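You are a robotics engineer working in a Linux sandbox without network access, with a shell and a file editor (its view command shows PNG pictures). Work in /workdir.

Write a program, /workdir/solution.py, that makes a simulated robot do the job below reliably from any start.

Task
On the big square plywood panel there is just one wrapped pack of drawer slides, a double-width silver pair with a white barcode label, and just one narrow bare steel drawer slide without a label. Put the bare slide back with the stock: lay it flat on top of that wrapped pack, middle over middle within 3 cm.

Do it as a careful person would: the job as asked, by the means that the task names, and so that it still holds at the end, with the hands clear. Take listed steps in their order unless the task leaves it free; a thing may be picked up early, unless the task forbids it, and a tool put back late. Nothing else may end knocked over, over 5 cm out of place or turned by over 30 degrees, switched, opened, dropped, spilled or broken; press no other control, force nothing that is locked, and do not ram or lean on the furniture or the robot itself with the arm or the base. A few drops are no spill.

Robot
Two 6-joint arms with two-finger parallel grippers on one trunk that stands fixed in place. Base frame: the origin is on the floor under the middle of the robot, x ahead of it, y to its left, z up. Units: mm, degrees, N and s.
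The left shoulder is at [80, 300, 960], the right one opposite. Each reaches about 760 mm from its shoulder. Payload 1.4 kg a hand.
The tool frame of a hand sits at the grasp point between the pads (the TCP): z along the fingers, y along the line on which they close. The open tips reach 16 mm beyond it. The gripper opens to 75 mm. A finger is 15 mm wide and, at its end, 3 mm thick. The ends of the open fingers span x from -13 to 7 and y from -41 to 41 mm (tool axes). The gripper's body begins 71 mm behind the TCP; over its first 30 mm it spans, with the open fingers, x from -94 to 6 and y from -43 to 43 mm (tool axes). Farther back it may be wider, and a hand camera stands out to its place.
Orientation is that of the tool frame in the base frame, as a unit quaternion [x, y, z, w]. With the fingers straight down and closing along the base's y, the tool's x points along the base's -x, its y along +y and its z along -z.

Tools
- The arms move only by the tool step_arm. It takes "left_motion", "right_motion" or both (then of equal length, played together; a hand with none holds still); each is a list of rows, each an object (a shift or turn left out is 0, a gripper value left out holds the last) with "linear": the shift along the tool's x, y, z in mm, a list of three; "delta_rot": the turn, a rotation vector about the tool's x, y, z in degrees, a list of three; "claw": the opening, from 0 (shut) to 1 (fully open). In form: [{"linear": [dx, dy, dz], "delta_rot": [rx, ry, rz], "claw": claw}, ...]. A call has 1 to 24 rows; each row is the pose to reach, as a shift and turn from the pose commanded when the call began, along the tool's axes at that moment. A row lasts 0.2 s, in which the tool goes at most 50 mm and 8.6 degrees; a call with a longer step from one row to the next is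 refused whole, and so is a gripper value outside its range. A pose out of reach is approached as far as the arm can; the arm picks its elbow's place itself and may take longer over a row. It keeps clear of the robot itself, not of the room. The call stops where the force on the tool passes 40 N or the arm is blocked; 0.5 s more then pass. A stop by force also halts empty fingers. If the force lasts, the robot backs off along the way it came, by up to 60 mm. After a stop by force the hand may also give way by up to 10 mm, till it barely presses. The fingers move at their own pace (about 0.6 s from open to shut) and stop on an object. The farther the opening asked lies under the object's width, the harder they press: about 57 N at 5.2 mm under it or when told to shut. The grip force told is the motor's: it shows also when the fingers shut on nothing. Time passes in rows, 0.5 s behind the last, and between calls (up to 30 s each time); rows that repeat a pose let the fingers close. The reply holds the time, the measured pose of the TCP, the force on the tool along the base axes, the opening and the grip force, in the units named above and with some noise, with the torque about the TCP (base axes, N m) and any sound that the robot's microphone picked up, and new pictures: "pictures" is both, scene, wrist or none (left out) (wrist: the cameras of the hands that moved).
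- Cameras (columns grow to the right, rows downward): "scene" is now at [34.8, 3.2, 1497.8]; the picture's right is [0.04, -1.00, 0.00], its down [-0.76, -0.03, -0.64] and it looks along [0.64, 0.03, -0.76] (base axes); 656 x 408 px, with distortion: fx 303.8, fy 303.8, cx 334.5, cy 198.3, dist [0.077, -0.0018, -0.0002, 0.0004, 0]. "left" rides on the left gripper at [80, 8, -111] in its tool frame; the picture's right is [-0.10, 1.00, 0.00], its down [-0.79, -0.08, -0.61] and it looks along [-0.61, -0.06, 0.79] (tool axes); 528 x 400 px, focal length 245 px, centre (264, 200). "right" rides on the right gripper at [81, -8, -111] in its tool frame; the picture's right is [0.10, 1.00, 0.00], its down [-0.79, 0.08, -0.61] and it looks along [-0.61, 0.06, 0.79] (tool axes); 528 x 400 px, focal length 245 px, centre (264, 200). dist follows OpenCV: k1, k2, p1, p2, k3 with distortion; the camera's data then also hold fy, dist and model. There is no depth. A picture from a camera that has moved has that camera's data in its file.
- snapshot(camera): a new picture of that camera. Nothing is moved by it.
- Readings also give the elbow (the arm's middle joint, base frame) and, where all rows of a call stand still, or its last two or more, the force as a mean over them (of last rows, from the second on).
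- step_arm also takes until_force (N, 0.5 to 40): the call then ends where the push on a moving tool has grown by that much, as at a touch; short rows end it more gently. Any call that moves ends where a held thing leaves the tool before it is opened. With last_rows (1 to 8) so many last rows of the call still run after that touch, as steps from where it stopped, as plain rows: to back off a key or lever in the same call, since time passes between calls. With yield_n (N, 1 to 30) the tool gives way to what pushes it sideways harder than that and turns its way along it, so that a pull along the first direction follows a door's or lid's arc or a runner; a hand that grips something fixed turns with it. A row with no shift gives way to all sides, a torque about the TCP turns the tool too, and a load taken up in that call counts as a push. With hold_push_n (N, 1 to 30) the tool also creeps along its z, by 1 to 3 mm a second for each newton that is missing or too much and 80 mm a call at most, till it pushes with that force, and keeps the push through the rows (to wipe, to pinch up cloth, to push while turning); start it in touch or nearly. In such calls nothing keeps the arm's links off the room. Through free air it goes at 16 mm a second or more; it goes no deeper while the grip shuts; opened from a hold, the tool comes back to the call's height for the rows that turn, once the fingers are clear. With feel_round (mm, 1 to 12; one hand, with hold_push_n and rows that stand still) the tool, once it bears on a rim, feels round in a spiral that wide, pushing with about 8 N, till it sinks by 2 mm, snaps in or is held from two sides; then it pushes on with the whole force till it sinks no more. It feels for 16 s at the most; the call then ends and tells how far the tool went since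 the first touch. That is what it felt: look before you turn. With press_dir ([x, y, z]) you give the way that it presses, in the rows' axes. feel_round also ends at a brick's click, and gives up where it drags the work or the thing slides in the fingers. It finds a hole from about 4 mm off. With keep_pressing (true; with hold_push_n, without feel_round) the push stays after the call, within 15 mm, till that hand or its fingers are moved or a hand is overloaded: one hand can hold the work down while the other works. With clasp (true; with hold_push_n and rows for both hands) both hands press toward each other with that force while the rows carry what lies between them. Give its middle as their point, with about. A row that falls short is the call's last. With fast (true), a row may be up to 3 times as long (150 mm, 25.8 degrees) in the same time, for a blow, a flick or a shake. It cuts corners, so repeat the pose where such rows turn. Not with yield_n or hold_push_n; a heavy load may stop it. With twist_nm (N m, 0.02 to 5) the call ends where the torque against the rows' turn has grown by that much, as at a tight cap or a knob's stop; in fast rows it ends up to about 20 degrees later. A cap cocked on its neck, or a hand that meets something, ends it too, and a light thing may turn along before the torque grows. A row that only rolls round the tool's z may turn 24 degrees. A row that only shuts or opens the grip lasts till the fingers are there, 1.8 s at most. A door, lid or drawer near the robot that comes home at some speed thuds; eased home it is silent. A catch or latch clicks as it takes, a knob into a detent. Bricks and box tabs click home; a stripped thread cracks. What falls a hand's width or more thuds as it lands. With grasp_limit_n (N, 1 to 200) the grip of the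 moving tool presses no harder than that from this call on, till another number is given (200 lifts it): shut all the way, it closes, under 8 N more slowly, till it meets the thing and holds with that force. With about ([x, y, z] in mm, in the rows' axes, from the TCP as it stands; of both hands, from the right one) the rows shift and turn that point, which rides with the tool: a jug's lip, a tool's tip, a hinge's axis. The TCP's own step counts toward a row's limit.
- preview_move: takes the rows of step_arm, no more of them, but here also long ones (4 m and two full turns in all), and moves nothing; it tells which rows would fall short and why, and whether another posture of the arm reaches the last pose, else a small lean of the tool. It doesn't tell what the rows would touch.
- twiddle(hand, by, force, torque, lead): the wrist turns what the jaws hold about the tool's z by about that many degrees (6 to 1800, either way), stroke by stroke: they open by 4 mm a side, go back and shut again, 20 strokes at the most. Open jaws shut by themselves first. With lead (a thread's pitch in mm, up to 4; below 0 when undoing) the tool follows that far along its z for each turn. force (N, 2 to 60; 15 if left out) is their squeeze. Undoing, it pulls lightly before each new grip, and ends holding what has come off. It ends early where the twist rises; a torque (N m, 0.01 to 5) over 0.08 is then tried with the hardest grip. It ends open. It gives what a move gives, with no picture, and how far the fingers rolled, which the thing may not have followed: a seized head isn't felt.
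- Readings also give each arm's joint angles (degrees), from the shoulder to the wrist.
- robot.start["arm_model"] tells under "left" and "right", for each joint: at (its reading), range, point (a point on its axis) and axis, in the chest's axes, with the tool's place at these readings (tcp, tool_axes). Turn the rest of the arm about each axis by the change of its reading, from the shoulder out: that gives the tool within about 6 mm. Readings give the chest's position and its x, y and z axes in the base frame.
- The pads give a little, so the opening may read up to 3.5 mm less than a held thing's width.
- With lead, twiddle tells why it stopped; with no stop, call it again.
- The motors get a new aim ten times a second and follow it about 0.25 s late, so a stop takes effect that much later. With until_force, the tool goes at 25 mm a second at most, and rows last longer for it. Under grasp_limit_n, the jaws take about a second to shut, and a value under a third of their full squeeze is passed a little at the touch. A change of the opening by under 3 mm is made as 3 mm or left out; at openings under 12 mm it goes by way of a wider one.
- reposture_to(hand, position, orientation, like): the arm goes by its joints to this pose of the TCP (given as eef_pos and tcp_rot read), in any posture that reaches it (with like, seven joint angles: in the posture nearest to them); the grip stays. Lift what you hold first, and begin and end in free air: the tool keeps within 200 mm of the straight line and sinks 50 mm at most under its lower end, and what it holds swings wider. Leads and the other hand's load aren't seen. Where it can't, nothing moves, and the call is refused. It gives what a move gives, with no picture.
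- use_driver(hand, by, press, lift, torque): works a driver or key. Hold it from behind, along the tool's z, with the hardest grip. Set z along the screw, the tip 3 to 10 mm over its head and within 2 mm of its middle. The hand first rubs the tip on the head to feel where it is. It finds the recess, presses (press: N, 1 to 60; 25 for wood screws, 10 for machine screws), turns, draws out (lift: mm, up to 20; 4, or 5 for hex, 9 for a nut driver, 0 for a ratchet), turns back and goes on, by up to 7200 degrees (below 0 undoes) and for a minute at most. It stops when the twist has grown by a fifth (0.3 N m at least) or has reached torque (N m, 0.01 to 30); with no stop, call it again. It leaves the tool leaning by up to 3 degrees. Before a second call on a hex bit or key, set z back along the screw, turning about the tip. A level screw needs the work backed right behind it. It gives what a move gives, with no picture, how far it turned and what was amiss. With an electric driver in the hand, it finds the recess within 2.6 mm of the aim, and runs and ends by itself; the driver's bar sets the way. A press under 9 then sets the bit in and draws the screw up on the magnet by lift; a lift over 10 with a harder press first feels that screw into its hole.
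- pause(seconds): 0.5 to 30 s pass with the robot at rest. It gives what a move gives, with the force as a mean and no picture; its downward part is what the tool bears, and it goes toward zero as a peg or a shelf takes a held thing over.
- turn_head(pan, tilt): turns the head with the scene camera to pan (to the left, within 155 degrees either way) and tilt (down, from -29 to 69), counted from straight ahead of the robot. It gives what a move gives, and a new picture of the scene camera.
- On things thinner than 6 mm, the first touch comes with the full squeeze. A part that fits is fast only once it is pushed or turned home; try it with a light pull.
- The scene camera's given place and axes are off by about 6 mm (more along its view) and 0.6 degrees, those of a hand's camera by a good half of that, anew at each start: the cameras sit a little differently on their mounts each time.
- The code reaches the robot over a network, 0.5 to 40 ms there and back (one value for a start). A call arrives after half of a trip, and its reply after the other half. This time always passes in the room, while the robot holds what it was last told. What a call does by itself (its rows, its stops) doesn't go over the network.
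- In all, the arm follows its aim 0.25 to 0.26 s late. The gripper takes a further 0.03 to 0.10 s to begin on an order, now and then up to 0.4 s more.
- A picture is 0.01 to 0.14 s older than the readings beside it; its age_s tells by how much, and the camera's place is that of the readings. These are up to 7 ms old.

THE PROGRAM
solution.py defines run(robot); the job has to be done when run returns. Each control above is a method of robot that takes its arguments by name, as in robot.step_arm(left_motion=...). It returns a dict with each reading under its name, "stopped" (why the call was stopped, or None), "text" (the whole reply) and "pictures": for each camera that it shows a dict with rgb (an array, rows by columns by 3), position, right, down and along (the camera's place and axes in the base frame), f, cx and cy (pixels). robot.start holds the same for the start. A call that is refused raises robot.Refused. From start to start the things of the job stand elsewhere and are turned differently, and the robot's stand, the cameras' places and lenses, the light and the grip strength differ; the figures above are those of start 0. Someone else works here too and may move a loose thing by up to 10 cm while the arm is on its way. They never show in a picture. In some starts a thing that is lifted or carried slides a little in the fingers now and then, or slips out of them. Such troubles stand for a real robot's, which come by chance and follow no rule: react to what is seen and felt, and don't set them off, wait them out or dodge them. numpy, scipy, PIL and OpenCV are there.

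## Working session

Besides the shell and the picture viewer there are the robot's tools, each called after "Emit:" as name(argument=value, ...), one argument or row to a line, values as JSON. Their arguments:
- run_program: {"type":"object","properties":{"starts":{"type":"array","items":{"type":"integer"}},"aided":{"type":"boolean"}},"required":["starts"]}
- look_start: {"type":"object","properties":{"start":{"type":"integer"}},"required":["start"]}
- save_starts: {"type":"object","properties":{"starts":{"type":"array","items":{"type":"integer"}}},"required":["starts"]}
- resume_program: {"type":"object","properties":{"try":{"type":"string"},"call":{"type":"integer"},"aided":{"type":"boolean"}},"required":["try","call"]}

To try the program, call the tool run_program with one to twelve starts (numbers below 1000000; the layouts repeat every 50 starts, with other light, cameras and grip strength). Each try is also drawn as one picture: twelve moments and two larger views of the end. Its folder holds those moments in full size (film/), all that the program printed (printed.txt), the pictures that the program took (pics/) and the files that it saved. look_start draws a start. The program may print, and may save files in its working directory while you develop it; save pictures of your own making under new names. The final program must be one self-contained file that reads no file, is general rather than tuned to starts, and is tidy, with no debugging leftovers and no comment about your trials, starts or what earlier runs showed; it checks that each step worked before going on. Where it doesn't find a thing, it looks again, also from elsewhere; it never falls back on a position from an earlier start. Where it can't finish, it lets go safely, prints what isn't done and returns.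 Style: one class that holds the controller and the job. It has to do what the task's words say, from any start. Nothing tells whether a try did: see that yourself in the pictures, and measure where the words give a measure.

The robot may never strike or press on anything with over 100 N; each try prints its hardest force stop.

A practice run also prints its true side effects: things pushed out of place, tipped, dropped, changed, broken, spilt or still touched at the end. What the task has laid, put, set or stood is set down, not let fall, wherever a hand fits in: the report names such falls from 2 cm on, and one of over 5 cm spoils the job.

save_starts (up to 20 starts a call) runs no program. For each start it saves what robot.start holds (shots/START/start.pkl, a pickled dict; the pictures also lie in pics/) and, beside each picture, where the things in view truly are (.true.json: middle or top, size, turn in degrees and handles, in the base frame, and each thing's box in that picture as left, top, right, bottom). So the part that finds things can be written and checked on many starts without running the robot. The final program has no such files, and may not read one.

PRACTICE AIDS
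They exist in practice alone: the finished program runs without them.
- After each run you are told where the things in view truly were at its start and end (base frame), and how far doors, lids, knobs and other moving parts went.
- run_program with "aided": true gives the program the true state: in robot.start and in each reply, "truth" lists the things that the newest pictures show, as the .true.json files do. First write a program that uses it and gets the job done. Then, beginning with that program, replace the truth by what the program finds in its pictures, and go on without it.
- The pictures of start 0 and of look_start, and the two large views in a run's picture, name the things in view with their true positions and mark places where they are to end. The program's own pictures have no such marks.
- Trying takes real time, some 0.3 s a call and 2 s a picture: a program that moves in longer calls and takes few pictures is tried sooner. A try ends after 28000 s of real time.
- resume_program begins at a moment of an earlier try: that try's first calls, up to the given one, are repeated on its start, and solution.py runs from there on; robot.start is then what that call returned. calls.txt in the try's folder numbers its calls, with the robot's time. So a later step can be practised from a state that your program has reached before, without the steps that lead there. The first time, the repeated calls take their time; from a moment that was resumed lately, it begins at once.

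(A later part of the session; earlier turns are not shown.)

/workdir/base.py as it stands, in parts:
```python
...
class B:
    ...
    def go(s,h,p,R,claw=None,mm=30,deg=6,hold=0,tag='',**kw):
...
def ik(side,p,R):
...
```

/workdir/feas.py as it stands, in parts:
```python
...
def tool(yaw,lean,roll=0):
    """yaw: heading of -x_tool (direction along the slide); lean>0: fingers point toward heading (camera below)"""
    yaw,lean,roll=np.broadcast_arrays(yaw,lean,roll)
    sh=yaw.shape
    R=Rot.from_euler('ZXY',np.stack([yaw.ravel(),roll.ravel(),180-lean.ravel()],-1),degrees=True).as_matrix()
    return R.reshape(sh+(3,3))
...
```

Emit:
run_program(
  starts=[25],
)

```text
start 25: the program ran to its end; ended at 34 s after 32 calls; force stops 0; side effects: none; picture: runs/005_start25/film.png
truly, at the start (base frame, mm): drawer slide middle [544.0, -39.0, 938.0], turned 90.0 degrees; wrapped drawer slide pack middle [812.0, 102.0, 939.0], turned -92.0 degrees; slide inner rail middle [544.0, -44.0, 942.0], slid to -0.0 (shut 0.0, open 240.0); slide middle rail middle [544.0, -39.0, 936.0], slid to 0.0 (shut 0.0, open 240.0); tape measure middle [800.0, -400.0, 965.0], turned 90.0 degrees
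truly, at the end (base frame, mm): drawer slide middle [544.0, -39.0, 938.0], turned 90.0 degrees; wrapped drawer slide pack middle [812.0, 102.0, 939.0], turned -92.0 degrees; slide inner rail middle [544.0, -44.0, 942.0], slid to -0.0 (shut 0.0, open 240.0); slide middle rail middle [544.0, -39.0, 936.0], slid to 0.0 (shut 0.0, open 240.0); tape measure middle [800.0, -400.0, 965.0], turned 90.0 degrees
truly, parts that move: slide inner rail slides from 0 (shut) to 240 (open) mm: -0 at the start, -0 to -0 on the way, -0 at the end; slide middle rail slides from 0 (shut) to 240 (open) mm: 0 at the start, 0 to 0 on the way, 0 at the end
  0.1 -0.1] er,ez [  0.3 -26.6] F [4.2 2.5] T 0.08 []
420 950 D 501 q [49. 42. 89.] dq [ 0.1 -3.4 10.9 -8.2  0.2 -0. ] er,ez [ -1.6 -20.7] F [-12.3  -2.7] T -0.01 []
430 950 D 510 q [54. 32. 94.] dq [ 0.2 -5.  13.9 -9.7  0.1 -0. ] er,ez [ -1.9 -20.4] F [-13.5  -3.4] T -0.06 []
400 950 D 483 q [41. 55. 84.] dq [ 0.  -0.5  7.6 -6.6  0.2 -0.1] er,ez [ -1.1 -28.9] F [11.2  2. ] T 0.04 []
480 980 D 506 q [50. 36. 82.] dq [ 0.3 -4.1 13.7 -9.6  0.4 -0.2] er,ez [ -3.2 -27.2] F [-5.6 -2.7] T -0.05 []
520 980 D 403 q [22. 91. 27.] dq [-0.2  1.5  4.7 -5.7 -0.3 -0.2] er,ez [ -2.2 -30.5] F [ 3.8 -0.1] T 0.06 []
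580 980 D 456 q [36. 70. 34.] dq [-0.2 -0.9  6.6 -6.5 -0.4 -0.3] er,ez [ -3.6 -19.5] F [-10.1  -2.1] T -0.12 []
610 980 D 483 q [45. 55. 40.] dq [-0.3 -1.7  7.3 -6.5 -0.5 -0.3] er,ez [ -3.1 -16.2] F [-12.7  -2.4] T -0.09 []
625 980 D 496 q [50. 46. 44.] dq [-0.2 -2.4  8.6 -7.3 -0.4 -0.3] er,ez [ -2.9 -16. ] F [-11.2  -2.9] T -0.08 []
635 980 D 505 q [55. 37. 48.] dq [-0.3 -3.   9.9 -7.8 -0.4 -0.3] er,ez [ -1.9 -15.8] F [-16.   -2.9] T -0.12 []
640 980 D 510 q [57. 32. 51.] dq [-0.2 -4.1 12.1 -9.  -0.3 -0.3] er,ez [ -1.9 -15.9] F [-10.2  -2.6] T -0.08 []
620 980 D 492 q [48. 49. 43.] dq [-0.1  0.2  7.  -5.9 -0.3 -0.2] er,ez [ -2.6 -34.2] F [12.8  0.4] T 0.15 []
560 980 D 438 q [31. 78. 31.] dq [ 0.2  0.9  5.2 -5.8 -0.   0.2] er,ez [ -1.2 -29.1] F [9.6 0.5] T 0.09 []
600 980 D 384 q [ 31.  98. -13.] dq [ 0.   1.2  2.6 -5.   0.1 -0.1] er,ez [ -1.6 -13.6] F [-1.5  3.7] T 0.12 []
660 980 D 441 q [43. 77. -5.] dq [-0.2  0.3  3.6 -5.  -0.2 -0.2] er,ez [ -3.5 -12.7] F [-9.1 -0.3] T -0.12 []
700 980 D 479 q [54. 58.  4.] dq [-0.3  0.1  3.8 -5.  -0.3 -0.2] er,ez [ -2.1 -13.7] F [-13.5   0.8] T -0.12 []
720 980 D 498 q [61. 44. 10.] dq [-0.3 -0.7  5.3 -5.5 -0.5 -0.3] er,ez [ -2.4 -13.9] F [-13.7  -1.1] T -0.11 []
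730 980 D 508 q [66. 34. 15.] dq [-0.3 -1.5  6.9 -6.5 -0.4 -0.3] er,ez [ -2.1 -13.3] F [-13.3  -1.3] T -0.12 []
736 980 D 514 q [71. 25. 19.] dq [-0.3 -2.8  9.6 -7.8 -0.5 -0.4] er,ez [ -1.6 -13.6] F [-12.7  -0.9] T -0.09 []
740 980 D 518 q [76. 14. 25.] dq [ -0.3  -5.7  15.2 -10.6  -0.5  -0.4] er,ez [ -1.7 -12.4] F [-10.6  -0.7] T -0.09 []
742 980 D 520 q [76. 14. 25.] dq [-0.3 -3.3 10.6 -8.2 -0.4 -0.3] er,ez [ -1.4 -13.1] F [-14.1  -0.6] T -0.11 []
720 980 D 498 q [61. 44. 10.] dq [-0.2  2.2  3.4 -4.  -0.4 -0.3] er,ez [ -1.  -39.8] F [16.  -0.4] T 0.15 []
660 980 D 441 q [43. 77. -5.] dq [ 0.1  2.8  2.  -4.2  0.  -0.1] er,ez [  0.5 -31. ] F [10.1 -0.7] T 0.06 []
```

```bash
cd /workdir; cat $(ls -d runs/*_start25 | tail -1)/printed.txt
```

```text
330 960 D 424 q [22. 83. 75.] dq [-0.1 -0.9  1.5 -1.1  0.1 -0. ] er,ez [-1.9 -0.7] F [-7.1 -2.4] T -0.08 []
330 960 D 429 q [23. 82. 76.] dq [ 0.2 -0.7  1.  -0.6  0.2 -0.4] er,ez [-1.8  0.4] F [0.3 1. ] T 0.05 []
380 960 D 471 q [36. 62. 82.] dq [ 0.2 -0.9  1.3 -0.8  0.1 -0.2] er,ez [-1.3  1.1] F [-10.3  -3.2] T -0.03 []
410 960 D 497 q [46. 45. 89.] dq [ 0.2 -1.5  2.5 -1.4  0.1 -0.2] er,ez [-1.9  0.8] F [-10.3  -3.7] T -0.02 []
410 980 D 507 q [48. 36. 96.] dq [ 0.2 -4.3 12.  -8.2  0.2 -0.1] er,ez [ -2.2 -18.7] F [4.5 2.4] T 0.03 ['left hand out of reach, approached as far as the arm can: row 1 (row 1: joint 4 at its end (1 is at the shoulder); short by 19.0 mm and 0.0 degrees)']
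380 1000 D 492 q [38. 49. 93.] dq [ 0.2 -1.8  8.5 -6.4  0.1 -0.1] er,ez [ -1.  -22.8] F [11.3  3.7] T 0.04 []
350 1020 D 480 q [30. 57. 93.] dq [ 0.1 -1.5  7.6 -6.2  0.2 -0.1] er,ez [  1.1 -22.3] F [6.2 1.8] T -0.01 []
350 1030 D 487 q [31. 53. 96.] dq [ 0.2 -2.5 11.3 -8.2  0.1 -0.1] er,ez [ -2.  -30.7] F [-5.7 -3.6] T -0.08 ['left hand out of reach, approached as far as the arm can: row 1 (row 1: joint 4 at its end (1 is at the shoulder); short by 6.0 mm and 0.0 degrees)']
350 1000 D 468 q [29. 64. 88.] dq [ 0.1 -0.6  7.6 -6.5  0.2 -0.1] er,ez [  0.3 -27.8] F [5.1 2.6] T 0.03 []
350 960 D 445 q [28. 75. 78.] dq [ 0.   0.2  5.9 -6.1  0.1 -0.1] er,ez [  0.3 -26.6] F [4.2 2.5] T 0.08 []
420 950 D 501 q [49. 42. 89.] dq [ 0.1 -3.4 10.9 -8.2  0.2 -0. ] er,ez [ -1.6 -20.7] F [-12.3  -2.7] T -0.01 []
430 950 D 510 q [54. 32. 94.] dq [ 0.2 -5.  13.9 -9.7  0.1 -0. ] er,ez [ -1.9 -20.4] F [-13.5  -3.4] T -0.06 []
400 950 D 483 q [41. 55. 84.] dq [ 0.  -0.5  7.6 -6.6  0.2 -0.1] er,ez [ -1.1 -28.9] F [11.2  2. ] T 0.04 []
480 980 D 506 q [50. 36. 82.] dq [ 0.3 -4.1 13.7 -9.6  0.4 -0.2] er,ez [ -3.2 -27.2] F [-5.6 -2.7] T -0.05 []
520 980 D 403 q [22. 91. 27.] dq [-0.2  1.5  4.7 -5.7 -0.3 -0.2] er,ez [ -2.2 -30.5] F [ 3.8 -0.1] T 0.06 []
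580 980 D 456 q [36. 70. 34.] dq [-0.2 -0.9  6.6 -6.5 -0.4 -0.3] er,ez [ -3.6 -19.5] F [-10.1  -2.1] T -0.12 []
610 980 D 483 q [45. 55. 40.] dq [-0.3 -1.7  7.3 -6.5 -0.5 -0.3] er,ez [ -3.1 -16.2] F [-12.7  -2.4] T -0.09 []
625 980 D 496 q [50. 46. 44.] dq [-0.2 -2.4  8.6 -7.3 -0.4 -0.3] er,ez [ -2.9 -16. ] F [-11.2  -2.9] T -0.08 []
635 980 D 505 q [55. 37. 48.] dq [-0.3 -3.   9.9 -7.8 -0.4 -0.3] er,ez [ -1.9 -15.8] F [-16.   -2.9] T -0.12 []
640 980 D 510 q [57. 32. 51.] dq [-0.2 -4.1 12.1 -9.  -0.3 -0.3] er,ez [ -1.9 -15.9] F [-10.2  -2.6] T -0.08 []
620 980 D 492 q [48. 49. 43.] dq [-0.1  0.2  7.  -5.9 -0.3 -0.2] er,ez [ -2.6 -34.2] F [12.8  0.4] T 0.15 []
560 980 D 438 q [31. 78. 31.] dq [ 0.2  0.9  5.2 -5.8 -0.   0.2] er,ez [ -1.2 -29.1] F [9.6 0.5] T 0.09 []
600 980 D 384 q [ 31.  98. -13.] dq [ 0.   1.2  2.6 -5.   0.1 -0.1] er,ez [ -1.6 -13.6] F [-1.5  3.7] T 0.12 []
660 980 D 441 q [43. 77. -5.] dq [-0.2  0.3  3.6 -5.  -0.2 -0.2] er,ez [ -3.5 -12.7] F [-9.1 -0.3] T -0.12 []
700 980 D 479 q [54. 58.  4.] dq [-0.3  0.1  3.8 -5.  -0.3 -0.2] er,ez [ -2.1 -13.7] F [-13.5   0.8] T -0.12 []
720 980 D 498 q [61. 44. 10.] dq [-0.3 -0.7  5.3 -5.5 -0.5 -0.3] er,ez [ -2.4 -13.9] F [-13.7  -1.1] T -0.11 []
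730 980 D 508 q [66. 34. 15.] dq [-0.3 -1.5  6.9 -6.5 -0.4 -0.3] er,ez [ -2.1 -13.3] F [-13.3  -1.3] T -0.12 []
736 980 D 514 q [71. 25. 19.] dq [-0.3 -2.8  9.6 -7.8 -0.5 -0.4] er,ez [ -1.6 -13.6] F [-12.7  -0.9] T -0.09 []
740 980 D 518 q [76. 14. 25.] dq [ -0.3  -5.7  15.2 -10.6  -0.5  -0.4] er,ez [ -1.7 -12.4] F [-10.6  -0.7] T -0.09 []
742 980 D 520 q [76. 14. 25.] dq [-0.3 -3.3 10.6 -8.2 -0.4 -0.3] er,ez [ -1.4 -13.1] F [-14.1  -0.6] T -0.11 []
720 980 D 498 q [61. 44. 10.] dq [-0.2  2.2  3.4 -4.  -0.4 -0.3] er,ez [ -1.  -39.8] F [16.  -0.4] T 0.15 []
660 980 D 441 q [43. 77. -5.] dq [ 0.1  2.8  2.  -4.2  0.  -0.1] er,ez [  0.5 -31. ] F [10.1 -0.7] T 0.06 []
```

```bash
cd /workdir; cat >> base.py <<'E'
def fk(model,q):
    R=np.eye(3);t=np.zeros(3)
    for a,p,at,qi in zip(model['axis'],model['point'],model['at'],q):
        a=np.array(a);p=np.array(p)
        if np.linalg.norm(a)<.5: continue
        r=Rot.from_rotvec(a/np.linalg.norm(a)*np.radians(qi-at)).as_matrix()
        t=R@(p-r@p)+t;R=R@r
    M=Rot.from_matrix(R@np.array(model['tool_axes']).T).as_matrix()
    return R@np.array(model['tcp'])+t+[0,0,960],M
E
cat base.py > solution.py; cat >> solution.py <<'E'
def run(robot):
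    b=B(robot);h='left';m=robot.start['arm_model'][h]
    b.show=lambda *a:None
    for q1,q6,q7 in[(0,90,0),(0,75,-40),(0,75,40),(0,105,-40),(0,105,90),(0,90,-90),(45,75,-40)]:
      for q5 in(70,78,86):
        q=[q1,25,0,55,q5,q6,q7]
        b.go(h,*fk(m,q));rep=b.last
        print(q,'dq',np.round(np.array(rep['left_joint angles'])-q,1)[[0,1,3,4,5,6]],rep['left_force'],rep['left_torque'],[l for l in rep['text'].split('\n') if 'reach' in l or 'stopped' in l])
E
```

```text
(no output)
```

Emit:
run_program(
  starts=[8],
)

```text
start 8: the program ran to its end; ended at 34 s after 22 calls; force stops 0; side effects: none; picture: runs/006_start8/film.png
truly, at the start (base frame, mm): drawer slide middle [390.0, -105.0, 938.0], turned 90.0 degrees; wrapped drawer slide pack middle [637.0, 220.0, 939.0], turned -86.0 degrees; slide inner rail middle [390.0, -110.0, 942.0], slid to -0.0 (shut 0.0, open 240.0); slide middle rail middle [390.0, -105.0, 936.0], slid to 0.0 (shut 0.0, open 240.0); tape measure middle [600.0, -300.0, 965.0], turned 90.0 degrees
truly, at the end (base frame, mm): drawer slide middle [390.0, -105.0, 938.0], turned 90.0 degrees; wrapped drawer slide pack middle [637.0, 220.0, 939.0], turned -86.0 degrees; slide inner rail middle [390.0, -110.0, 942.0], slid to -0.0 (shut 0.0, open 240.0); slide middle rail middle [390.0, -105.0, 936.0], slid to 0.0 (shut 0.0, open 240.0); tape measure middle [600.0, -300.0, 965.0], turned 90.0 degrees
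truly, parts that move: slide inner rail slides from 0 (shut) to 240 (open) mm: -0 at the start, -0 to -0 on the way, -0 at the end; slide middle rail slides from 0 (shut) to 240 (open) mm: 0 at the start, 0 to 0 on the way, 0 at the end
q [ -0.2   1.3  -3.3  12.7 -28.   75.1] [-6.7, -1.3, -5.7] [-0.03, -0.65, 0.04] ['left hand out of reach, approached as far as the arm can: row 2 (row 2: joint 4 at its end (1 is at the shoulder); short by 11.0 mm and 6.0 degrees)']
[0, 25, 0, 55, 78, 105, -40] dq [  0.5   1.4  -2.2   4.9 -30.9  74.6] [-1.8, -0.2, -5.1] [0.02, -0.62, 0.06] ['left hand out of reach, approached as far as the arm can: row 2 (row 2: joint 4 at its end (1 is at the shoulder); short by 16.0 mm and 4.0 degrees)']
[0, 25, 0, 55, 86, 105, -40] dq [  1.2   0.6  -0.9  -2.9 -34.3  74.1] [3.9, -0.6, 1.2] [0.03, -0.56, 0.04] ['left hand out of reach, approached as far as the arm can: row 2 (row 2: joint 4 at its end (1 is at the shoulder); short by 16.0 mm and 4.0 degrees)']
[0, 25, 0, 55, 70, 105, 90] dq [ -4.8  -7.1  13.1   5.5 -27.7  27.5] [1.5, 1.0, -0.5] [0.05, -0.04, -0.06] ['left hand out of reach, approached as far as the arm can: row 16 (row 16: joint 6 at its end (1 is at the shoulder); short by 4.0 mm and 5.0 degrees)']
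[0, 25, 0, 55, 78, 105, 90] dq [ -4.4  -7.3  13.3   4.5 -30.6  24.7] [-5.8, 0.1, -5.2] [0.06, -0.08, 0.09] []
[0, 25, 0, 55, 86, 105, 90] dq [ -3.7  -7.5  13.3  -1.6 -32.5  22.6] [8.5, 1.4, 3.4] [0.08, -0.35, 0.01] ['left hand out of reach, approached as far as the arm can: row 2 (row 2: joint 4 at its end (1 is at the shoulder); short by 8.0 mm and 2.0 degrees)']
[0, 25, 0, 55, 70, 90, -90] dq [ -4.7 -10.   18.4  -6.6 -24.2  31.6] [-1.4, -1.3, -2.4] [0.04, -0.03, 0.09] []
[0, 25, 0, 55, 78, 90, -90] dq [ -4.4 -10.1  18.   -6.6 -28.   28.8] [-6.4, -1.2, -5.2] [0.05, -0.05, 0.14] []
[0, 25, 0, 55, 86, 90, -90] dq [ -3.8 -10.2  16.9  -5.9 -31.5  25.2] [-0.3, 0.3, -0.3] [0.1, -0.03, 0.05] []
[45, 25, 0, 55, 70, 75, -40] dq [-28.6   5.5 -32.7   7.7 -22.7   6.5] [-6.7, -0.2, -9.3] [-0.34, -1.26, 0.08] ['left hand out of reach, approached as far as the arm can: row 8 (row 8: joint 4 at its end (1 is at the shoulder); short by 10.0 mm and 1.0 degrees)']
[45, 25, 0, 55, 78, 75, -40] dq [-28.3   2.8 -26.6   0.7 -22.8   6.4] [-7.9, -0.1, -10.5] [-0.39, -1.12, 0.04] ['left hand out of reach, approached as far as the arm can: row 1 (row 1: joint 4 at its end (1 is at the shoulder); short by 7.0 mm and 2.0 degrees)']
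[45, 25, 0, 55, 86, 75, -40] dq [-28.3   1.5 -23.1  -5.7 -22.9   5.7] [6.8, -2.3, 4.7] [-0.19, -0.76, 0.06] ['left hand out of reach, approached as far as the arm can: row 1 (row 1: joint 4 at its end (1 is at the shoulder); short by 7.0 mm and 2.0 degrees)']
```

```bash
cd /workdir; cut -c1-260 runs/006_start8/printed.txt | head -10
```

```text
[0, 25, 0, 55, 70, 90, 0] dq [ 0.  -0.7  0.5  0.2  0.1 -0.1] [-9.5, 0.4, -6.9] [-0.03, 0.01, -0.05] []
[0, 25, 0, 55, 78, 90, 0] dq [-0.1 -0.5  0.2 -0.3  0.  -0.2] [-7.0, -0.1, -5.6] [-0.02, -0.06, 0.03] []
[0, 25, 0, 55, 86, 90, 0] dq [ 0.  -0.2 -0.5 -3.1  0.  -0.1] [2.9, 0.3, 1.2] [-0.03, -0.4, -0.08] []
[0, 25, 0, 55, 70, 75, -40] dq [ 0.3 -0.3  0.8  0.3  0.4  0.3] [-5.2, -1.3, -4.5] [0.03, 0.05, 0.03] []
[0, 25, 0, 55, 78, 75, -40] dq [ 0.2 -0.3 -0.2  0.1  0.1  0.2] [-0.6, -0.6, -0.3] [0.0, 0.06, -0.04] []
[0, 25, 0, 55, 86, 75, -40] dq [ 0.2 -0.2 -0.6 -3.   0.   0.2] [-2.5, -0.5, -2.5] [-0.06, -0.45, -0.01] []
[0, 25, 0, 55, 70, 75, 40] dq [-0.1  0.6  0.   0.4 -0.3 -0.3] [-2.2, 0.0, -2.2] [-0.04, -0.02, -0.06] []
[0, 25, 0, 55, 78, 75, 40] dq [-0.1  0.4  0.   0.   0.  -0.2] [8.9, 1.0, 5.0] [-0.02, 0.03, -0.02] []
[0, 25, 0, 55, 86, 75, 40] dq [-0.1  0.4  0.1 -3.   0.1 -0.2] [4.8, 1.3, -0.3] [0.01, -0.45, 0.03] []
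[0, 25, 0, 55, 70, 105, -40] dq [ -0.2   1.3  -3.3  12.7 -28.   75.1] [-6.7, -1.3, -5.7] [-0.03, -0.65, 0.04] ['left hand out of reach, approached as far as the arm can: row 2 (row 2: joint 4 at its end (1 is at the shoulder); short by 11.0 mm and 6.0 degrees)
```

```bash
cd /workdir; python3 - <<'E'
import pickle,numpy as np
L=pickle.load(open('runs/004_start8/log.pkl','rb'))
tag,rep,cmd=L[2]
for t in rep['truth']: print(t)
print({k:v for k,v in rep['pictures']['left'].items() if k!='rgb'})
E
cat shots/34/pics/000_right.true.json | cut -c1-700; D=runs/004_start8/pics; python3 - <<'E'
import cv2,numpy as np
D='runs/004_start8/pics/'
ims=[cv2.resize(cv2.imread(D+f+'_scene.png')[100:230,90:400],None,fx=2.5,fy=2.5,interpolation=cv2.INTER_CUBIC) for f in('001','012','014','016')]
cv2.imwrite('pics/a.png',np.vstack([np.hstack(ims[:2]),np.hstack(ims[2:])]))
E
```

```text
{'name': 'drawer slide', 'centre': [390.0, -105.0, 938.0], 'size': [500.0, 45.0, 13.0], 'yaw': 90.0, 'tilt': 0, 'foot_top_z': [932.0, 945.0]}
{'name': 'wrapped drawer slide pack', 'centre': [637.0, 220.0, 939.0], 'size': [545.0, 101.0, 15.0], 'yaw': -86.0, 'tilt': 0, 'foot_top_z': [932.0, 947.0]}
{'name': 'slide inner rail', 'centre': [390.0, -110.0, 942.0], 'handles': [[390.0, -351.0, 941.0]], 'moves': 'slides', 'axis': [0.0, -1.0, 0.0], 'now': -0.0, 'shut_open': [0.0, 240.0]}
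{'name': 'slide middle rail', 'centre': [390.0, -105.0, 936.0], 'moves': 'slides', 'axis': [0.0, -1.0, 0.0], 'now': 0.0, 'shut_open': [0.0, 240.0]}
{'name': 'tape measure', 'centre': [600.0, -300.0, 965.0], 'size': [72.0, 32.0, 67.0], 'yaw': 90.0, 'tilt': 1, 'foot_top_z': [932.0, 999.0]}
{'position': array([ 396.7,   32.8, 1083.4]), 'right': array([0.9845, 0.0663, 0.1624]), 'down': array([-0.1283, -0.3592,  0.9243]), 'along': array([ 0.1195, -0.9309, -0.3451]), 'f': 244.6, 'cx': 264.0, 'cy': 200.0, 'age_s': 0.029}
{"time_s": 0.0, "things": [{"name": "drawer slide", "centre": [369.0, -204.0, 938.0], "size": [500.0, 45.0, 13.0], "yaw": 90.0, "tilt": 0, "foot_top_z": [932.0, 945.0], "box": [81, 154, 528, 229]}, {"name": "wrapped drawer slide pack", "centre": [515.0, 198.0, 939.0], "size": [545.0, 101.0, 15.0], "yaw": 2.0, "tilt": 0, "foot_top_z": [932.0, 947.0], "box": [439, 288, 528, 360]}, {"name": "slide inner rail", "centre": [369.0, -209.0, 942.0], "handles": [[369.0, -450.0, 941.0]], "moves": "slides", "axis": [0.0, -1.0, 0.0], "now": 0.0, "shut_open": [0.0, 240.0], "box": [84, 167, 528, 224]}, {"name": "slide middle rail", "centre": [369.0, -204.0, 936.0], "moves": "slides", "axis": [0.0, -1.0, 0.
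```

View /workdir/pics/a.png

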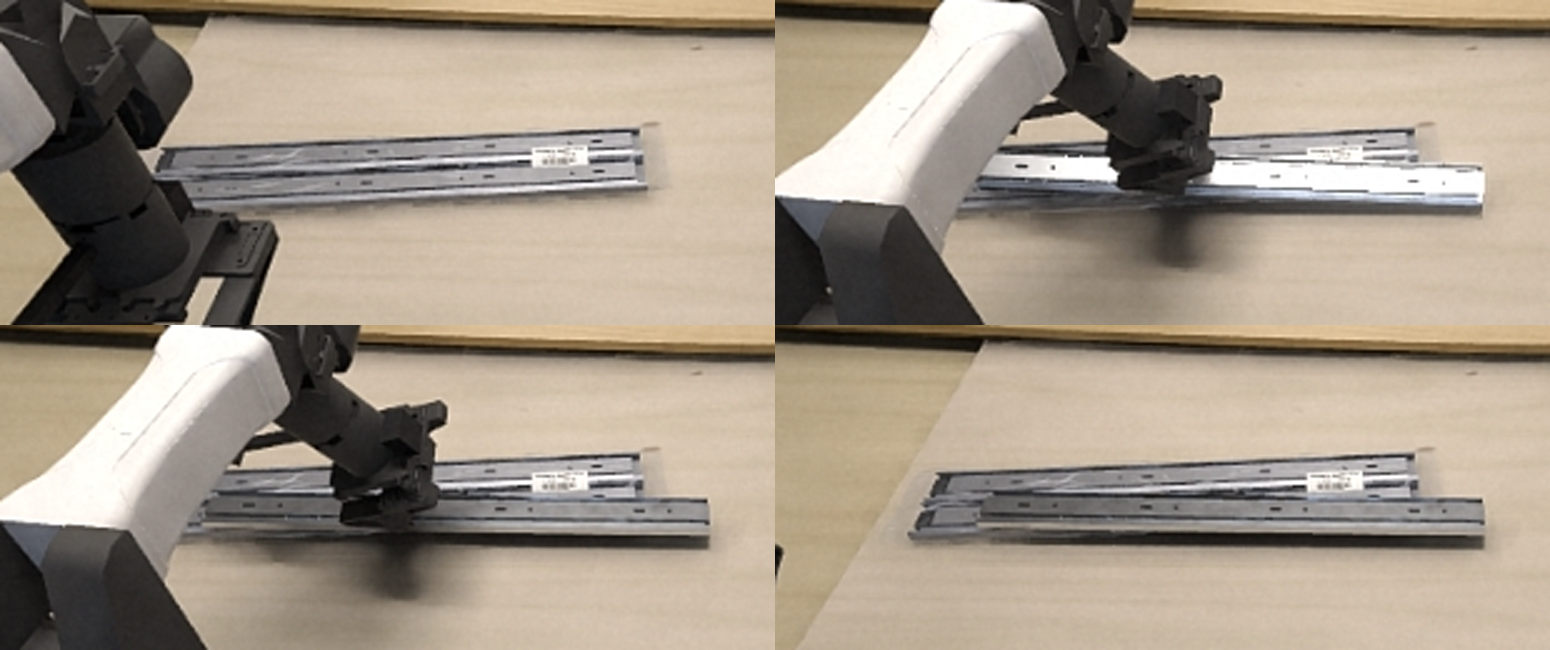

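```bash
cd /workdir; cat > vis0.py <<'E'
import numpy as np,cv2,pickle,json
def project(pic,P):
    d=P-pic['position'];z=d@pic['along'];x=d@pic['right']/z;y=d@pic['down']/z
    k=pic.get('dist')
    if k is not None:
        r=x*x+y*y;g=1+k[0]*r+k[1]*r*r+k[4]*r**3
        x,y=x*g+2*k[2]*x*y+k[3]*(r+2*x*x),y*g+k[2]*(r+2*y*y)+2*k[3]*x*y
    return np.stack([pic['cx']+pic['f']*x,pic['cy']+pic.get('fy',pic['f'])*y],-1)
def top(pic,img,z,step=3,x0=150,x1=1150,y0=-750,y1=750):
    X,Y=np.meshgrid(np.arange(x1,x0,-step),np.arange(y1,y0,-step),indexing='ij')
    uv=project(pic,np.stack([X,Y,z+0*X],-1).astype(float)).astype(np.float32)
    return cv2.remap(img,uv[...,0],uv[...,1],cv2.INTER_LINEAR)
if __name__=='__main__':
    E={}
    for s in range(40):
        d=pickle.load(open(f'shots/{s}/start.pkl','rb'));pic=d['pictures']['scene']
        t=json.load(open(f'shots/{s}/pics/000_scene.true.json'))['things']
        im=top(pic,pic['rgb'],932,1,200,700,-100,60).astype(float)
        prof=np.median(im[...,0],1)
        e=700-np.max(np.nonzero(prof>0.5*prof.max()))
        E[s]=int(e);print(s,e,t[0]['centre'][0]-e,end=' | ')
    json.dump(E,open('edges.json','w'))
E
python3 vis0.py; echo; cat > feas3.py <<'E'
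from feas import *
import sys
def ok2(side,p,R,Dm,q5m):
    q,D=ik(side,p,R)
    return (D<Dm)&(q[...,4]<q5m)&(np.abs(q[...,6])<112)&(q[...,5]>8)&(q[...,5]<172)
# max slide x for a grasp at given y (left arm)
xs=np.arange(300,700,5.)
for Dm,q5m in((495,76),(505,82),(512,88)):
  for roll in(0,5,10):
    out=f'D{Dm} q5 {q5m} roll {roll}: '
    for y in(-150,-100,-50,0,50,100,150,200,300):
        X,Y,Le=np.meshgrid(xs,[90.,-90],np.arange(-30,36,5),indexing='ij')
        R=tool(Y,Le,roll*-np.sign(Y))
        f=ok2(1,np.stack([X,y+0*X,950+0*X],-1),R,Dm,q5m)
        i=np.argmax(np.where(f,X,0));out+=f'{y}:{X.ravel()[i]:.0f}({Y.ravel()[i]:.0f},{Le.ravel()[i]}) '
    print(out)
E
python3 feas3.py
```

```text
0 469 86.0 | 1 381 71.0 | 2 531 9.0 | 3 474 52.0 | 4 316 43.0 | 5 323 94.0 | 6 326 95.0 | 7 316 151.0 | 8 333 57.0 | 9 370 60.0 | 10 319 51.0 | 11 311 46.0 | 12 471 57.0 | 13 319 47.0 | 14 322 53.0 | 15 320 84.0 | 16 475 112.0 | 17 468 131.0 | 18 317 105.0 | 19 320 48.0 | 20 317 111.0 | 21 325 81.0 | 22 315 51.0 | 23 326 55.0 | 24 312 105.0 | 25 524 20.0 | 26 322 65.0 | 27 402 -5.0 | 28 322 75.0 | 29 458 42.0 | 30 476 28.0 | 31 331 129.0 | 32 321 123.0 | 33 381 56.0 | 34 326 43.0 | 35 323 33.0 | 36 347 -3.0 | 37 526 60.0 | 38 326 88.0 | 39 321 54.0 | 
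D495 q5 76 roll 0: -150:370(-90,35) -100:420(-90,35) -50:455(-90,35) 0:480(-90,35) 50:530(90,-30) 100:535(90,-30) 150:525(90,-30) 200:505(90,-30) 300:455(90,-5) 
D495 q5 76 roll 5: -150:390(-90,35) -100:440(-90,35) -50:475(-90,35) 0:500(-90,35) 50:550(90,-30) 100:555(90,-30) 150:555(90,-30) 200:545(90,-30) 300:510(90,-5) 
D495 q5 76 roll 10: -150:410(-90,35) -100:460(-90,35) -50:495(-90,35) 0:520(-90,35) 50:565(90,-30) 100:570(90,-30) 150:575(90,-30) 200:570(90,-30) 300:555(90,-5) 
D505 q5 82 roll 0: -150:385(-90,35) -100:430(-90,35) -50:465(-90,35) 0:495(-90,35) 50:540(90,-30) 100:545(90,-30) 150:545(90,-30) 200:530(90,-30) 300:490(90,-15) 
D505 q5 82 roll 5: -150:405(-90,35) -100:455(-90,35) -50:485(-90,35) 0:515(-90,35) 50:560(90,-30) 100:565(90,-30) 150:565(90,-30) 200:560(90,-30) 300:535(90,-5) 
D505 q5 82 roll 10: -150:425(-90,35) -100:475(-90,35) -50:510(-90,35) 0:565(90,-30) 50:575(90,-30) 100:585(90,-30) 150:585(90,-30) 200:580(90,-30) 300:570(90,0) 
D512 q5 88 roll 0: -150:400(-90,35) -100:440(-90,35) -50:475(-90,35) 0:500(-90,35) 50:550(90,-30) 100:555(90,-30) 150:555(90,-30) 200:545(90,-30) 300:515(90,-15) 
D512 q5 88 roll 5: -150:420(-90,35) -100:460(-90,35) -50:495(-90,35) 0:520(-90,35) 50:565(90,-30) 100:570(90,-30) 150:575(90,-30) 200:570(90,-30) 300:550(90,-10) 
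D512 q5 88 roll 10: -150:440(-90,35) -100:485(-90,35) -50:515(-90,35) 0:570(90,-30) 50:585(90,-30) 100:590(90,-30) 150:590(90,-30) 200:585(90,-30) 300:575(90,-10) 
```

```bash
cd /workdir; cat > base.py <<'E'
import numpy as np,pickle,time
from scipy.spatial.transform import Rotation as Rot
def tool(yaw,lean,roll=0):
    return Rot.from_euler('ZXY',[yaw,roll,180-lean],degrees=True).as_matrix()
L1,L2,L3,L4,OFF=264.0,252.3,73.8,167.3,44.3
SIDE=dict(left=1,right=-1)
def ik(side,p,R):
    x,y,z=R[...,0],R[...,1],R[...,2]
    W=p-L4*z-OFF*x-np.array([60,300*side,960.])
    az=np.arctan2(W[...,1],W[...,0])
    u=np.stack([np.cos(az),np.sin(az),0*az],-1);n=np.stack([-np.sin(az),np.cos(az),0*az],-1)
    zu,zn,zz=(z*u).sum(-1),(z*n).sum(-1),z[...,2]
    pitch=np.arctan2(zu,zz)%(2*np.pi)
    r=np.hypot(W[...,0],W[...,1])-20-L3*np.sin(pitch);h=W[...,2]-L3*np.cos(pitch)
    D=np.hypot(r,h)
    el=np.arccos(np.clip((D*D-L1*L1-L2*L2)/(2*L1*L2),-1,1))
    sh=np.arctan2(r,h)-np.arctan2(L2*np.sin(el),L1+L2*np.cos(el))
    a6=u*np.cos(pitch)[...,None]+np.array([0,0,-1.])*np.sin(pitch)[...,None]
    q7=np.arctan2((y*a6).sum(-1),(x*a6).sum(-1))
    return np.degrees(np.stack([az,sh,el,pitch-sh-el,np.arcsin(zn),q7],-1)),D
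def fk(side,q):
    az,sh,el,w,sw,ro=np.radians(q)
    u=np.array([np.cos(az),np.sin(az),0]);n=np.array([-u[1],u[0],0]);up=np.array([0,0,1.])
    d=lambda a:u*np.sin(a)+up*np.cos(a)
    pitch=sh+el+w
    W=np.array([60,300*side,960.])+20*u+L1*d(sh)+L2*d(sh+el)+L3*d(pitch)
    z=d(pitch)*np.cos(sw)+n*np.sin(sw);a6=d(pitch+np.pi/2);b=np.cross(z,a6)
    x=a6*np.cos(ro)-b*np.sin(ro);y=np.cross(z,x)
    return W+L4*z+OFF*x,np.stack([x,y,z],1)
class B:
    def __init__(s,robot):
        s.r=robot;s.last=robot.start;s.log=[]
        s.cmd={h:s.meas(h) for h in('left','right')}
    def meas(s,h):
        return np.array(s.last[h+'_eef_pos'],float),Rot.from_quat(s.last[h+'_tcp_rot']).as_matrix()
    def truth(s,name='drawer slide',rep=None):
        for t in (rep or s.last).get('truth',[]):
            if t['name']==name: return t
    def rec(s,rep,tag=''):
        s.last=rep;s.log.append((tag,rep,dict(s.cmd)));return rep
    def play(s,h,poses,claw=None,tag='',**kw):
        while poses:
            ch,poses=poses[:24],poses[24:]
            p0,R0=s.cmd[h]
            rows=[dict(linear=(R0.T@(a-p0)).tolist(),delta_rot=Rot.from_matrix(R0.T@b).as_rotvec(degrees=True).tolist()) for a,b in ch]
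            if claw is not None:
                for r in rows:r['claw']=claw
            k=dict(kw)
            if poses:k.pop('pictures',None)
            rep=s.r.step_arm(**{h+'_motion':rows},**k)
            s.cmd[h]=ch[-1];s.rec(rep,tag)
            if rep['stopped'] or 'out of reach' in rep['text']:
                print('   !!',[l for l in rep['text'].split('\n') if 'reach' in l or 'stopped' in l])
                s.cmd[h]=s.meas(h);break
        if tag: s.show(h,tag)
        return rep
    def go(s,h,p,R=None,mm=30,deg=6,hold=0,**kw):
        p0,R0=s.cmd[h];p=np.array(p,float);R=R0 if R is None else R
        rv=Rot.from_matrix(R0.T@R).as_rotvec(degrees=True)
        n=int(max(1,np.ceil(max(np.linalg.norm(p-p0)/mm,np.linalg.norm(rv)/deg))))
        poses=[(p0+(p-p0)*k/n,R0@Rot.from_rotvec(rv*k/n,degrees=True).as_matrix()) for k in range(1,n+1)]
        return s.play(h,poses+[poses[-1]]*hold,**kw)
    def swing(s,h,p,R,**kw):
        a=ik(SIDE[h],*s.cmd[h])[0];b=ik(SIDE[h],np.array(p,float),R)[0]
        n=int(np.abs(b-a).sum()/8)+2
        return s.play(h,[fk(SIDE[h],a+(b-a)*k/n) for k in range(1,n+1)],**kw)
    def settle(s,h,p,R,n=2,**kw):
        for i in range(n):
            m,M=s.meas(h);c,C=s.cmd[h]
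            s.go(h,c+p-m,R@M.T@C,mm=10,deg=3,**(kw if i==n-1 else {}))
    def show(s,h,tag):
        p,R=s.meas(h);cp,cR=s.cmd[h];r=s.last
        t=s.truth() if r.get('pictures') else None
        print(f"{tag:8s} p={p} lag={np.round(p-cp,1)} rlag={np.round(Rot.from_matrix(R@cR.T).as_rotvec(degrees=True),1)} F={r[h+'_force']} w={r[h+'_grip_width']} q245={[r[h+'_joint angles'][i] for i in(1,3,4)]}")
        if t: print('      slide',t['centre'],t['yaw'],t['tilt'],t['foot_top_z'],'pack',[s.truth('wrapped drawer slide pack')[k] for k in('centre','yaw')],'rails',[(s.truth(n) or {}).get('now') for n in('slide inner rail','slide middle rail')])
    def save(s):
        pickle.dump(s.log,open('log.pkl','wb'))
E
python3 - <<'E'
from base import *
q=np.array([20,30,40,70,15,50.]);print(ik(1,*fk(1,q)))
E
cat base.py > solution.py; cat >> solution.py <<'E'
def run(robot):
    b=B(robot);h='left'
    S=np.array(b.truth()['centre'])
    b.rec(robot.turn_head(pan=0,tilt=48))
    for d,lean in((60,10),(110,10),(170,10)):
        S=np.array(b.truth()['centre']);yaw=b.truth()['yaw']-180
        R=tool(yaw,lean);g=S-d*np.array([np.cos(np.radians(yaw)),np.sin(np.radians(yaw)),0]);g[2]=949
        b.swing(h,g+[0,0,45],R,claw=1)
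        b.go(h,g-[0,0,25],R,mm=8,tag='touch',pictures='scene')
        b.go(h,b.cmd[h][0],claw=0,tag='grip',pictures='scene')
        b.go(h,g+[0,0,50],R,mm=8,hold=5,tag=f'lift{d}',pictures='scene')
        b.go(h,g-[0,0,10],R,mm=8,tag='down',pictures='scene')
        b.go(h,b.cmd[h][0],claw=1)
        b.go(h,g+[0,0,45],R,mm=15,pictures='scene')
    S=np.array(b.truth()['centre'])
    az=np.degrees(np.arctan2(S[1]-300,S[0]-60));R=tool(az+90,0,-35)
    g=np.array([S[0],S[1],945])-16*R[:,2]
    b.swing(h,g+[0,0,45],R,claw=0,tag='abovetop',pictures='scene')
    for dz in(0,15,30,45):
        b.go(h,g-[0,0,dz],R,mm=8,tag=f'press{dz}',pictures='scene')
    b.go(h,g-[40,0,45],R,mm=6,tag='pull',pictures='scene')
    b.go(h,g-[40,40,45],R,mm=6,tag='side',pictures='scene')
    b.go(h,g-[0,40,45],R,mm=6,tag='push',pictures='scene')
    b.go(h,g+[0,-40,45],R,mm=15,tag='up',pictures='scene')
    b.save()
E
```

```text
(array([20., 30., 40., 70., 15., 50.]), np.float64(485.17980261283424))
```

Emit:
run_program(
  starts=[14],
  aided=true,
)

```text
start 14: the program ran to its end; ended at 63 s after 32 calls; force stops 0; side effects: none; picture: runs/007_start14/film.png
truly, at the start (base frame, mm): drawer slide middle [375.0, 135.0, 938.0], turned 90.0 degrees; wrapped drawer slide pack middle [611.0, 164.0, 939.0], turned 81.0 degrees; slide middle rail middle [375.0, 135.0, 936.0], slid to -0.0 (shut 0.0, open 240.0); slide inner rail middle [375.0, 130.0, 942.0], slid to -0.0 (shut 0.0, open 240.0)
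truly, at the end (base frame, mm): drawer slide middle [396.0, 120.0, 938.0], turned 98.0 degrees; wrapped drawer slide pack middle [611.0, 164.0, 939.0], turned 81.0 degrees; slide inner rail middle [396.0, 115.0, 942.0], slid to 0.0 (shut 0.0, open 240.0); slide middle rail middle [396.0, 120.0, 936.0], slid to 0.0 (shut 0.0, open 240.0); tape measure middle [600.0, -200.0, 965.0], turned 90.0 degrees
truly, parts that move: slide middle rail slides from 0 (shut) to 240 (open) mm: -0 at the start, -0 to 0.1 on the way, 0 at the end; slide inner rail slides from 0 (shut) to 240 (open) mm: -0 at the start, -0 to 0.1 on the way, 0 at the end
 -0.7] F=[-3.9, -1.3, -7.5] w=44.9 q245=[6.6, 93.9, 79.8]
      slide [373.0, 131.0, 964.0] 97.0 6 [932.0, 997.0] pack [[611.0, 164.0, 939.0], 81.0] rails [0.0, 0.0]
down     p=[358.6 295.1 947.8] lag=[-1.6 -2.3  8.8] rlag=[-0.6  0.3 -0.9] F=[4.3, -2.4, 6.6] w=44.9 q245=[6.3, 104.1, 68.5]
      slide [376.0, 127.0, 938.0] 97.0 0 [932.0, 945.0] pack [[611.0, 164.0, 939.0], 81.0] rails [0.0, 0.0]
abovetop p=[ 368.8  131.6 1003.3] lag=[0.8 0.2 0.2] rlag=[0.  0.3 0. ] F=[3.7, 0.8, 2.8] w=0.0 q245=[-11.4, 119.3, 37.9]
      slide [376.0, 127.0, 938.0] 97.0 0 [932.0, 945.0] pack [[611.0, 164.0, 939.0], 81.0] rails [0.0, 0.0]
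press0   p=[367.8 132.  962.3] lag=[-0.2  0.6  4.2] rlag=[-0.4 -0.4  0. ] F=[-0.1, 0.5, 2.6] w=0.0 q245=[-10.7, 128.5, 27.1]
      slide [376.0, 127.0, 938.0] 97.0 0 [932.0, 945.0] pack [[611.0, 164.0, 939.0], 81.0] rails [0.0, 0.0]
press15  p=[371.2 129.4 954.9] lag=[ 3.2 -2.  11.8] rlag=[-1.1 -1.5 -0.2] F=[-0.6, 2.1, 3.8] w=0.0 q245=[-10.1, 130.6, 23.1]
      slide [376.0, 127.0, 938.0] 97.0 0 [932.0, 945.0] pack [[611.0, 164.0, 939.0], 81.0] rails [0.0, 0.0]
press30  p=[378.2 123.7 953.3] lag=[10.2 -7.7 25.2] rlag=[-3.  -4.3 -0.9] F=[-2.0, 0.2, 7.6] w=0.0 q245=[-9.7, 132.6, 17.5]
      slide [377.0, 126.0, 938.0] 97.0 0 [932.0, 945.0] pack [[611.0, 164.0, 939.0], 81.0] rails [0.1, 0.1]
press45  p=[386.2 117.9 951.7] lag=[ 18.2 -13.5  38.6] rlag=[-4.9 -6.8 -1.1] F=[-1.2, 0.8, 8.4] w=0.0 q245=[-8.6, 134.5, 11.5]
      slide [377.0, 126.0, 938.0] 97.0 0 [932.0, 945.0] pack [[611.0, 164.0, 939.0], 81.0] rails [0.0, 0.0]
pull     p=[357.  118.5 952.1] lag=[ 29.  -12.9  39. ] rlag=[-5.  -8.6  0.1] F=[3.4, -0.2, 4.7] w=0.0 q245=[-16.7, 141.5, 10.4]
      slide [376.0, 127.0, 938.0] 97.0 0 [932.0, 945.0] pack [[611.0, 164.0, 939.0], 81.0] rails [-0.0, -0.0]
side     p=[352.7  78.9 952.2] lag=[ 24.7 -12.5  39.1] rlag=[-5.7 -7.8  0.8] F=[-2.3, 5.0, 5.5] w=0.0 q245=[-13.2, 139.0, 9.5]
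      slide [377.0, 125.0, 938.0] 97.0 0 [932.0, 945.0] pack [[611.0, 164.0, 939.0], 81.0] rails [0.0, 0.0]
push     p=[380.5  70.6 951.6] lag=[ 12.5 -20.8  38.5] rlag=[-6.7 -5.9 -1.7] F=[-7.4, 0.2, 6.6] w=0.0 q245=[-5.2, 132.2, 9.6]
      slide [396.0, 119.0, 938.0] 98.0 0 [932.0, 945.0] pack [[611.0, 164.0, 939.0], 81.0] rails [0.1, 0.1]
up       p=[367.5  90.5 998.3] lag=[-0.5 -0.9 -4.8] rlag=[-0.2  0.6 -0. ] F=[-0.9, 0.5, -2.1] w=0.0 q245=[-8.1, 117.7, 35.8]
      slide [396.0, 120.0, 938.0] 98.0 0 [932.0, 945.0] pack [[611.0, 164.0, 939.0], 81.0] rails [0.0, 0.0]
```

```bash
cd /workdir; head -c 2600 $(ls -d runs/*_start14 | tail -1)/printed.txt
```

```text
touch    p=[375.4 196.9 948.1] lag=[ 0.4  1.9 24.1] rlag=[-0.2 -1.6  0.7] F=[4.0, 0.1, 16.8] w=74.9 q245=[11.9, 97.5, 65.4]
      slide [375.0, 135.0, 938.0] 90.0 0 [932.0, 945.0] pack [[611.0, 164.0, 939.0], 81.0] rails [-0.0, -0.0]
grip     p=[367.5 196.9 947.3] lag=[-7.5  1.9 23.3] rlag=[-0.5 -0.2  0.5] F=[-3.4, 1.8, 12.9] w=45.1 q245=[11.4, 98.3, 66.2]
      slide [366.0, 134.0, 938.0] 92.0 0 [932.0, 945.0] pack [[611.0, 164.0, 939.0], 81.0] rails [0.0, -0.0]
lift60   p=[369.8 200.1 987.6] lag=[ -5.2   5.1 -11.4] rlag=[1.5 2.  0.1] F=[-4.2, 1.6, -8.4] w=44.9 q245=[14.2, 85.8, 79.0]
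      slide [370.0, 138.0, 970.0] 93.0 7 [932.0, 1007.0] pack [[611.0, 164.0, 939.0], 81.0] rails [0.0, 0.0]
down     p=[374.6 193.2 948.3] lag=[-0.4 -1.8  9.3] rlag=[-0.8 -0.2 -0.1] F=[4.6, -2.1, 8.6] w=44.9 q245=[13.0, 96.1, 66.8]
      slide [375.0, 130.0, 938.0] 93.0 0 [932.0, 945.0] pack [[611.0, 164.0, 939.0], 81.0] rails [0.0, 0.0]
touch    p=[369.5 238.2 948.3] lag=[ 0.3 -1.6 24.3] rlag=[-0.6 -1.8  0. ] F=[2.5, -0.3, 17.1] w=74.8 q245=[8.0, 102.1, 65.1]
      slide [375.0, 130.0, 938.0] 93.0 0 [932.0, 945.0] pack [[611.0, 164.0, 939.0], 81.0] rails [0.0, 0.0]
grip     p=[360.4 238.7 947. ] lag=[-8.8 -1.1 23. ] rlag=[-0.8 -0.1  0.7] F=[-2.3, -0.8, 14.9] w=45.2 q245=[7.6, 102.8, 66.2]
      slide [366.0, 129.0, 938.0] 95.0 0 [932.0, 945.0] pack [[611.0, 164.0, 939.0], 81.0] rails [0.0, -0.0]
lift110  p=[363.4 241.9 988.7] lag=[ -5.8   2.1 -10.3] rlag=[ 0.9  1.9 -0.2] F=[-4.7, -0.2, -6.4] w=44.9 q245=[10.0, 90.6, 78.6]
      slide [370.0, 134.0, 967.0] 95.0 7 [932.0, 1001.0] pack [[611.0, 164.0, 939.0], 81.0] rails [0.0, 0.0]
down     p=[367.5 237.6 948. ] lag=[-1.7 -2.2  9. ] rlag=[-0.8  0.1 -0.3] F=[3.2, -0.7, 6.4] w=44.9 q245=[9.4, 100.6, 67.2]
      slide [375.0, 128.0, 938.0] 95.0 0 [932.0, 945.0] pack [[611.0, 164.0, 939.0], 81.0] rails [0.0, 0.0]
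touch    p=[360.2 296.  948.3] lag=[ 0.  -1.4 24.3] rlag=[-0.2 -1.8  0.1] F=[3.3, -1.0, 16.4] w=74.8 q245=[4.8, 105.7, 66.2]
      slide [375.0, 128.0, 938.0] 95.0 0 [932.0, 945.0] pack [[611.0, 164.0, 939.0], 81.0] rails [0.0, 0.0]
grip     p=[351.1 295.6 946.8] lag=[-9.1 -1.8 22.8] rlag=[-0.3  0.1  0.6] F=[-2.2, -1.3, 14.7] w=45.1 q245=[4.5, 106.2, 67.7]
      slide [368.0, 127.0, 938.0] 97.0 0 [932.0, 945.0] pack [[611.0, 164.0, 939.0], 81.0] rails [0.0, 0.0]
lift170  p=[355.1 297.9 991.5] lag=[-5.1  0.5 -7.5] rlag=[ 0.4  1.6 -0.7] F=[-3.9, -1.3, -7.5] w=44.9 q245=[6.6, 93.9, 79.8]
      slide [373.0, 131.0, 964.0] 97.0 6 [932.0, 997.0] pack [[611.0, 164.0, 939.0], 81.0] rails [0.0, 0.0]
down     p=[358.6 295.1 947.
```

```bash
cd /workdir; cat base.py > solution.py; cat >> solution.py <<'E'
def run(robot):
    b=B(robot);h='left'
    b.rec(robot.turn_head(pan=0,tilt=48))
    for d,lean in((0,20),(15,20),(-15,20),(30,20),(-30,20),(45,20)):
        S=np.array(b.truth()['centre']);yaw=b.truth()['yaw']-180
        R=tool(yaw,lean);g=S-d*np.array([np.cos(np.radians(yaw)),np.sin(np.radians(yaw)),0]);g[2]=949
        b.swing(h,g+[0,0,45],R,claw=1)
        b.go(h,g-[0,0,8],R,mm=8)
        b.go(h,b.cmd[h][0],claw=0,tag='grip',pictures='both')
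        b.go(h,g+[0,0,55],R,mm=8,hold=8,tag=f'lift{d}',pictures='both')
        b.go(h,g-[0,0,5],R,mm=8)
        b.go(h,b.cmd[h][0],claw=1)
        b.go(h,g+[0,0,45],R,mm=15,pictures='scene')
    b.save()
E
```

```text
(no output)
```

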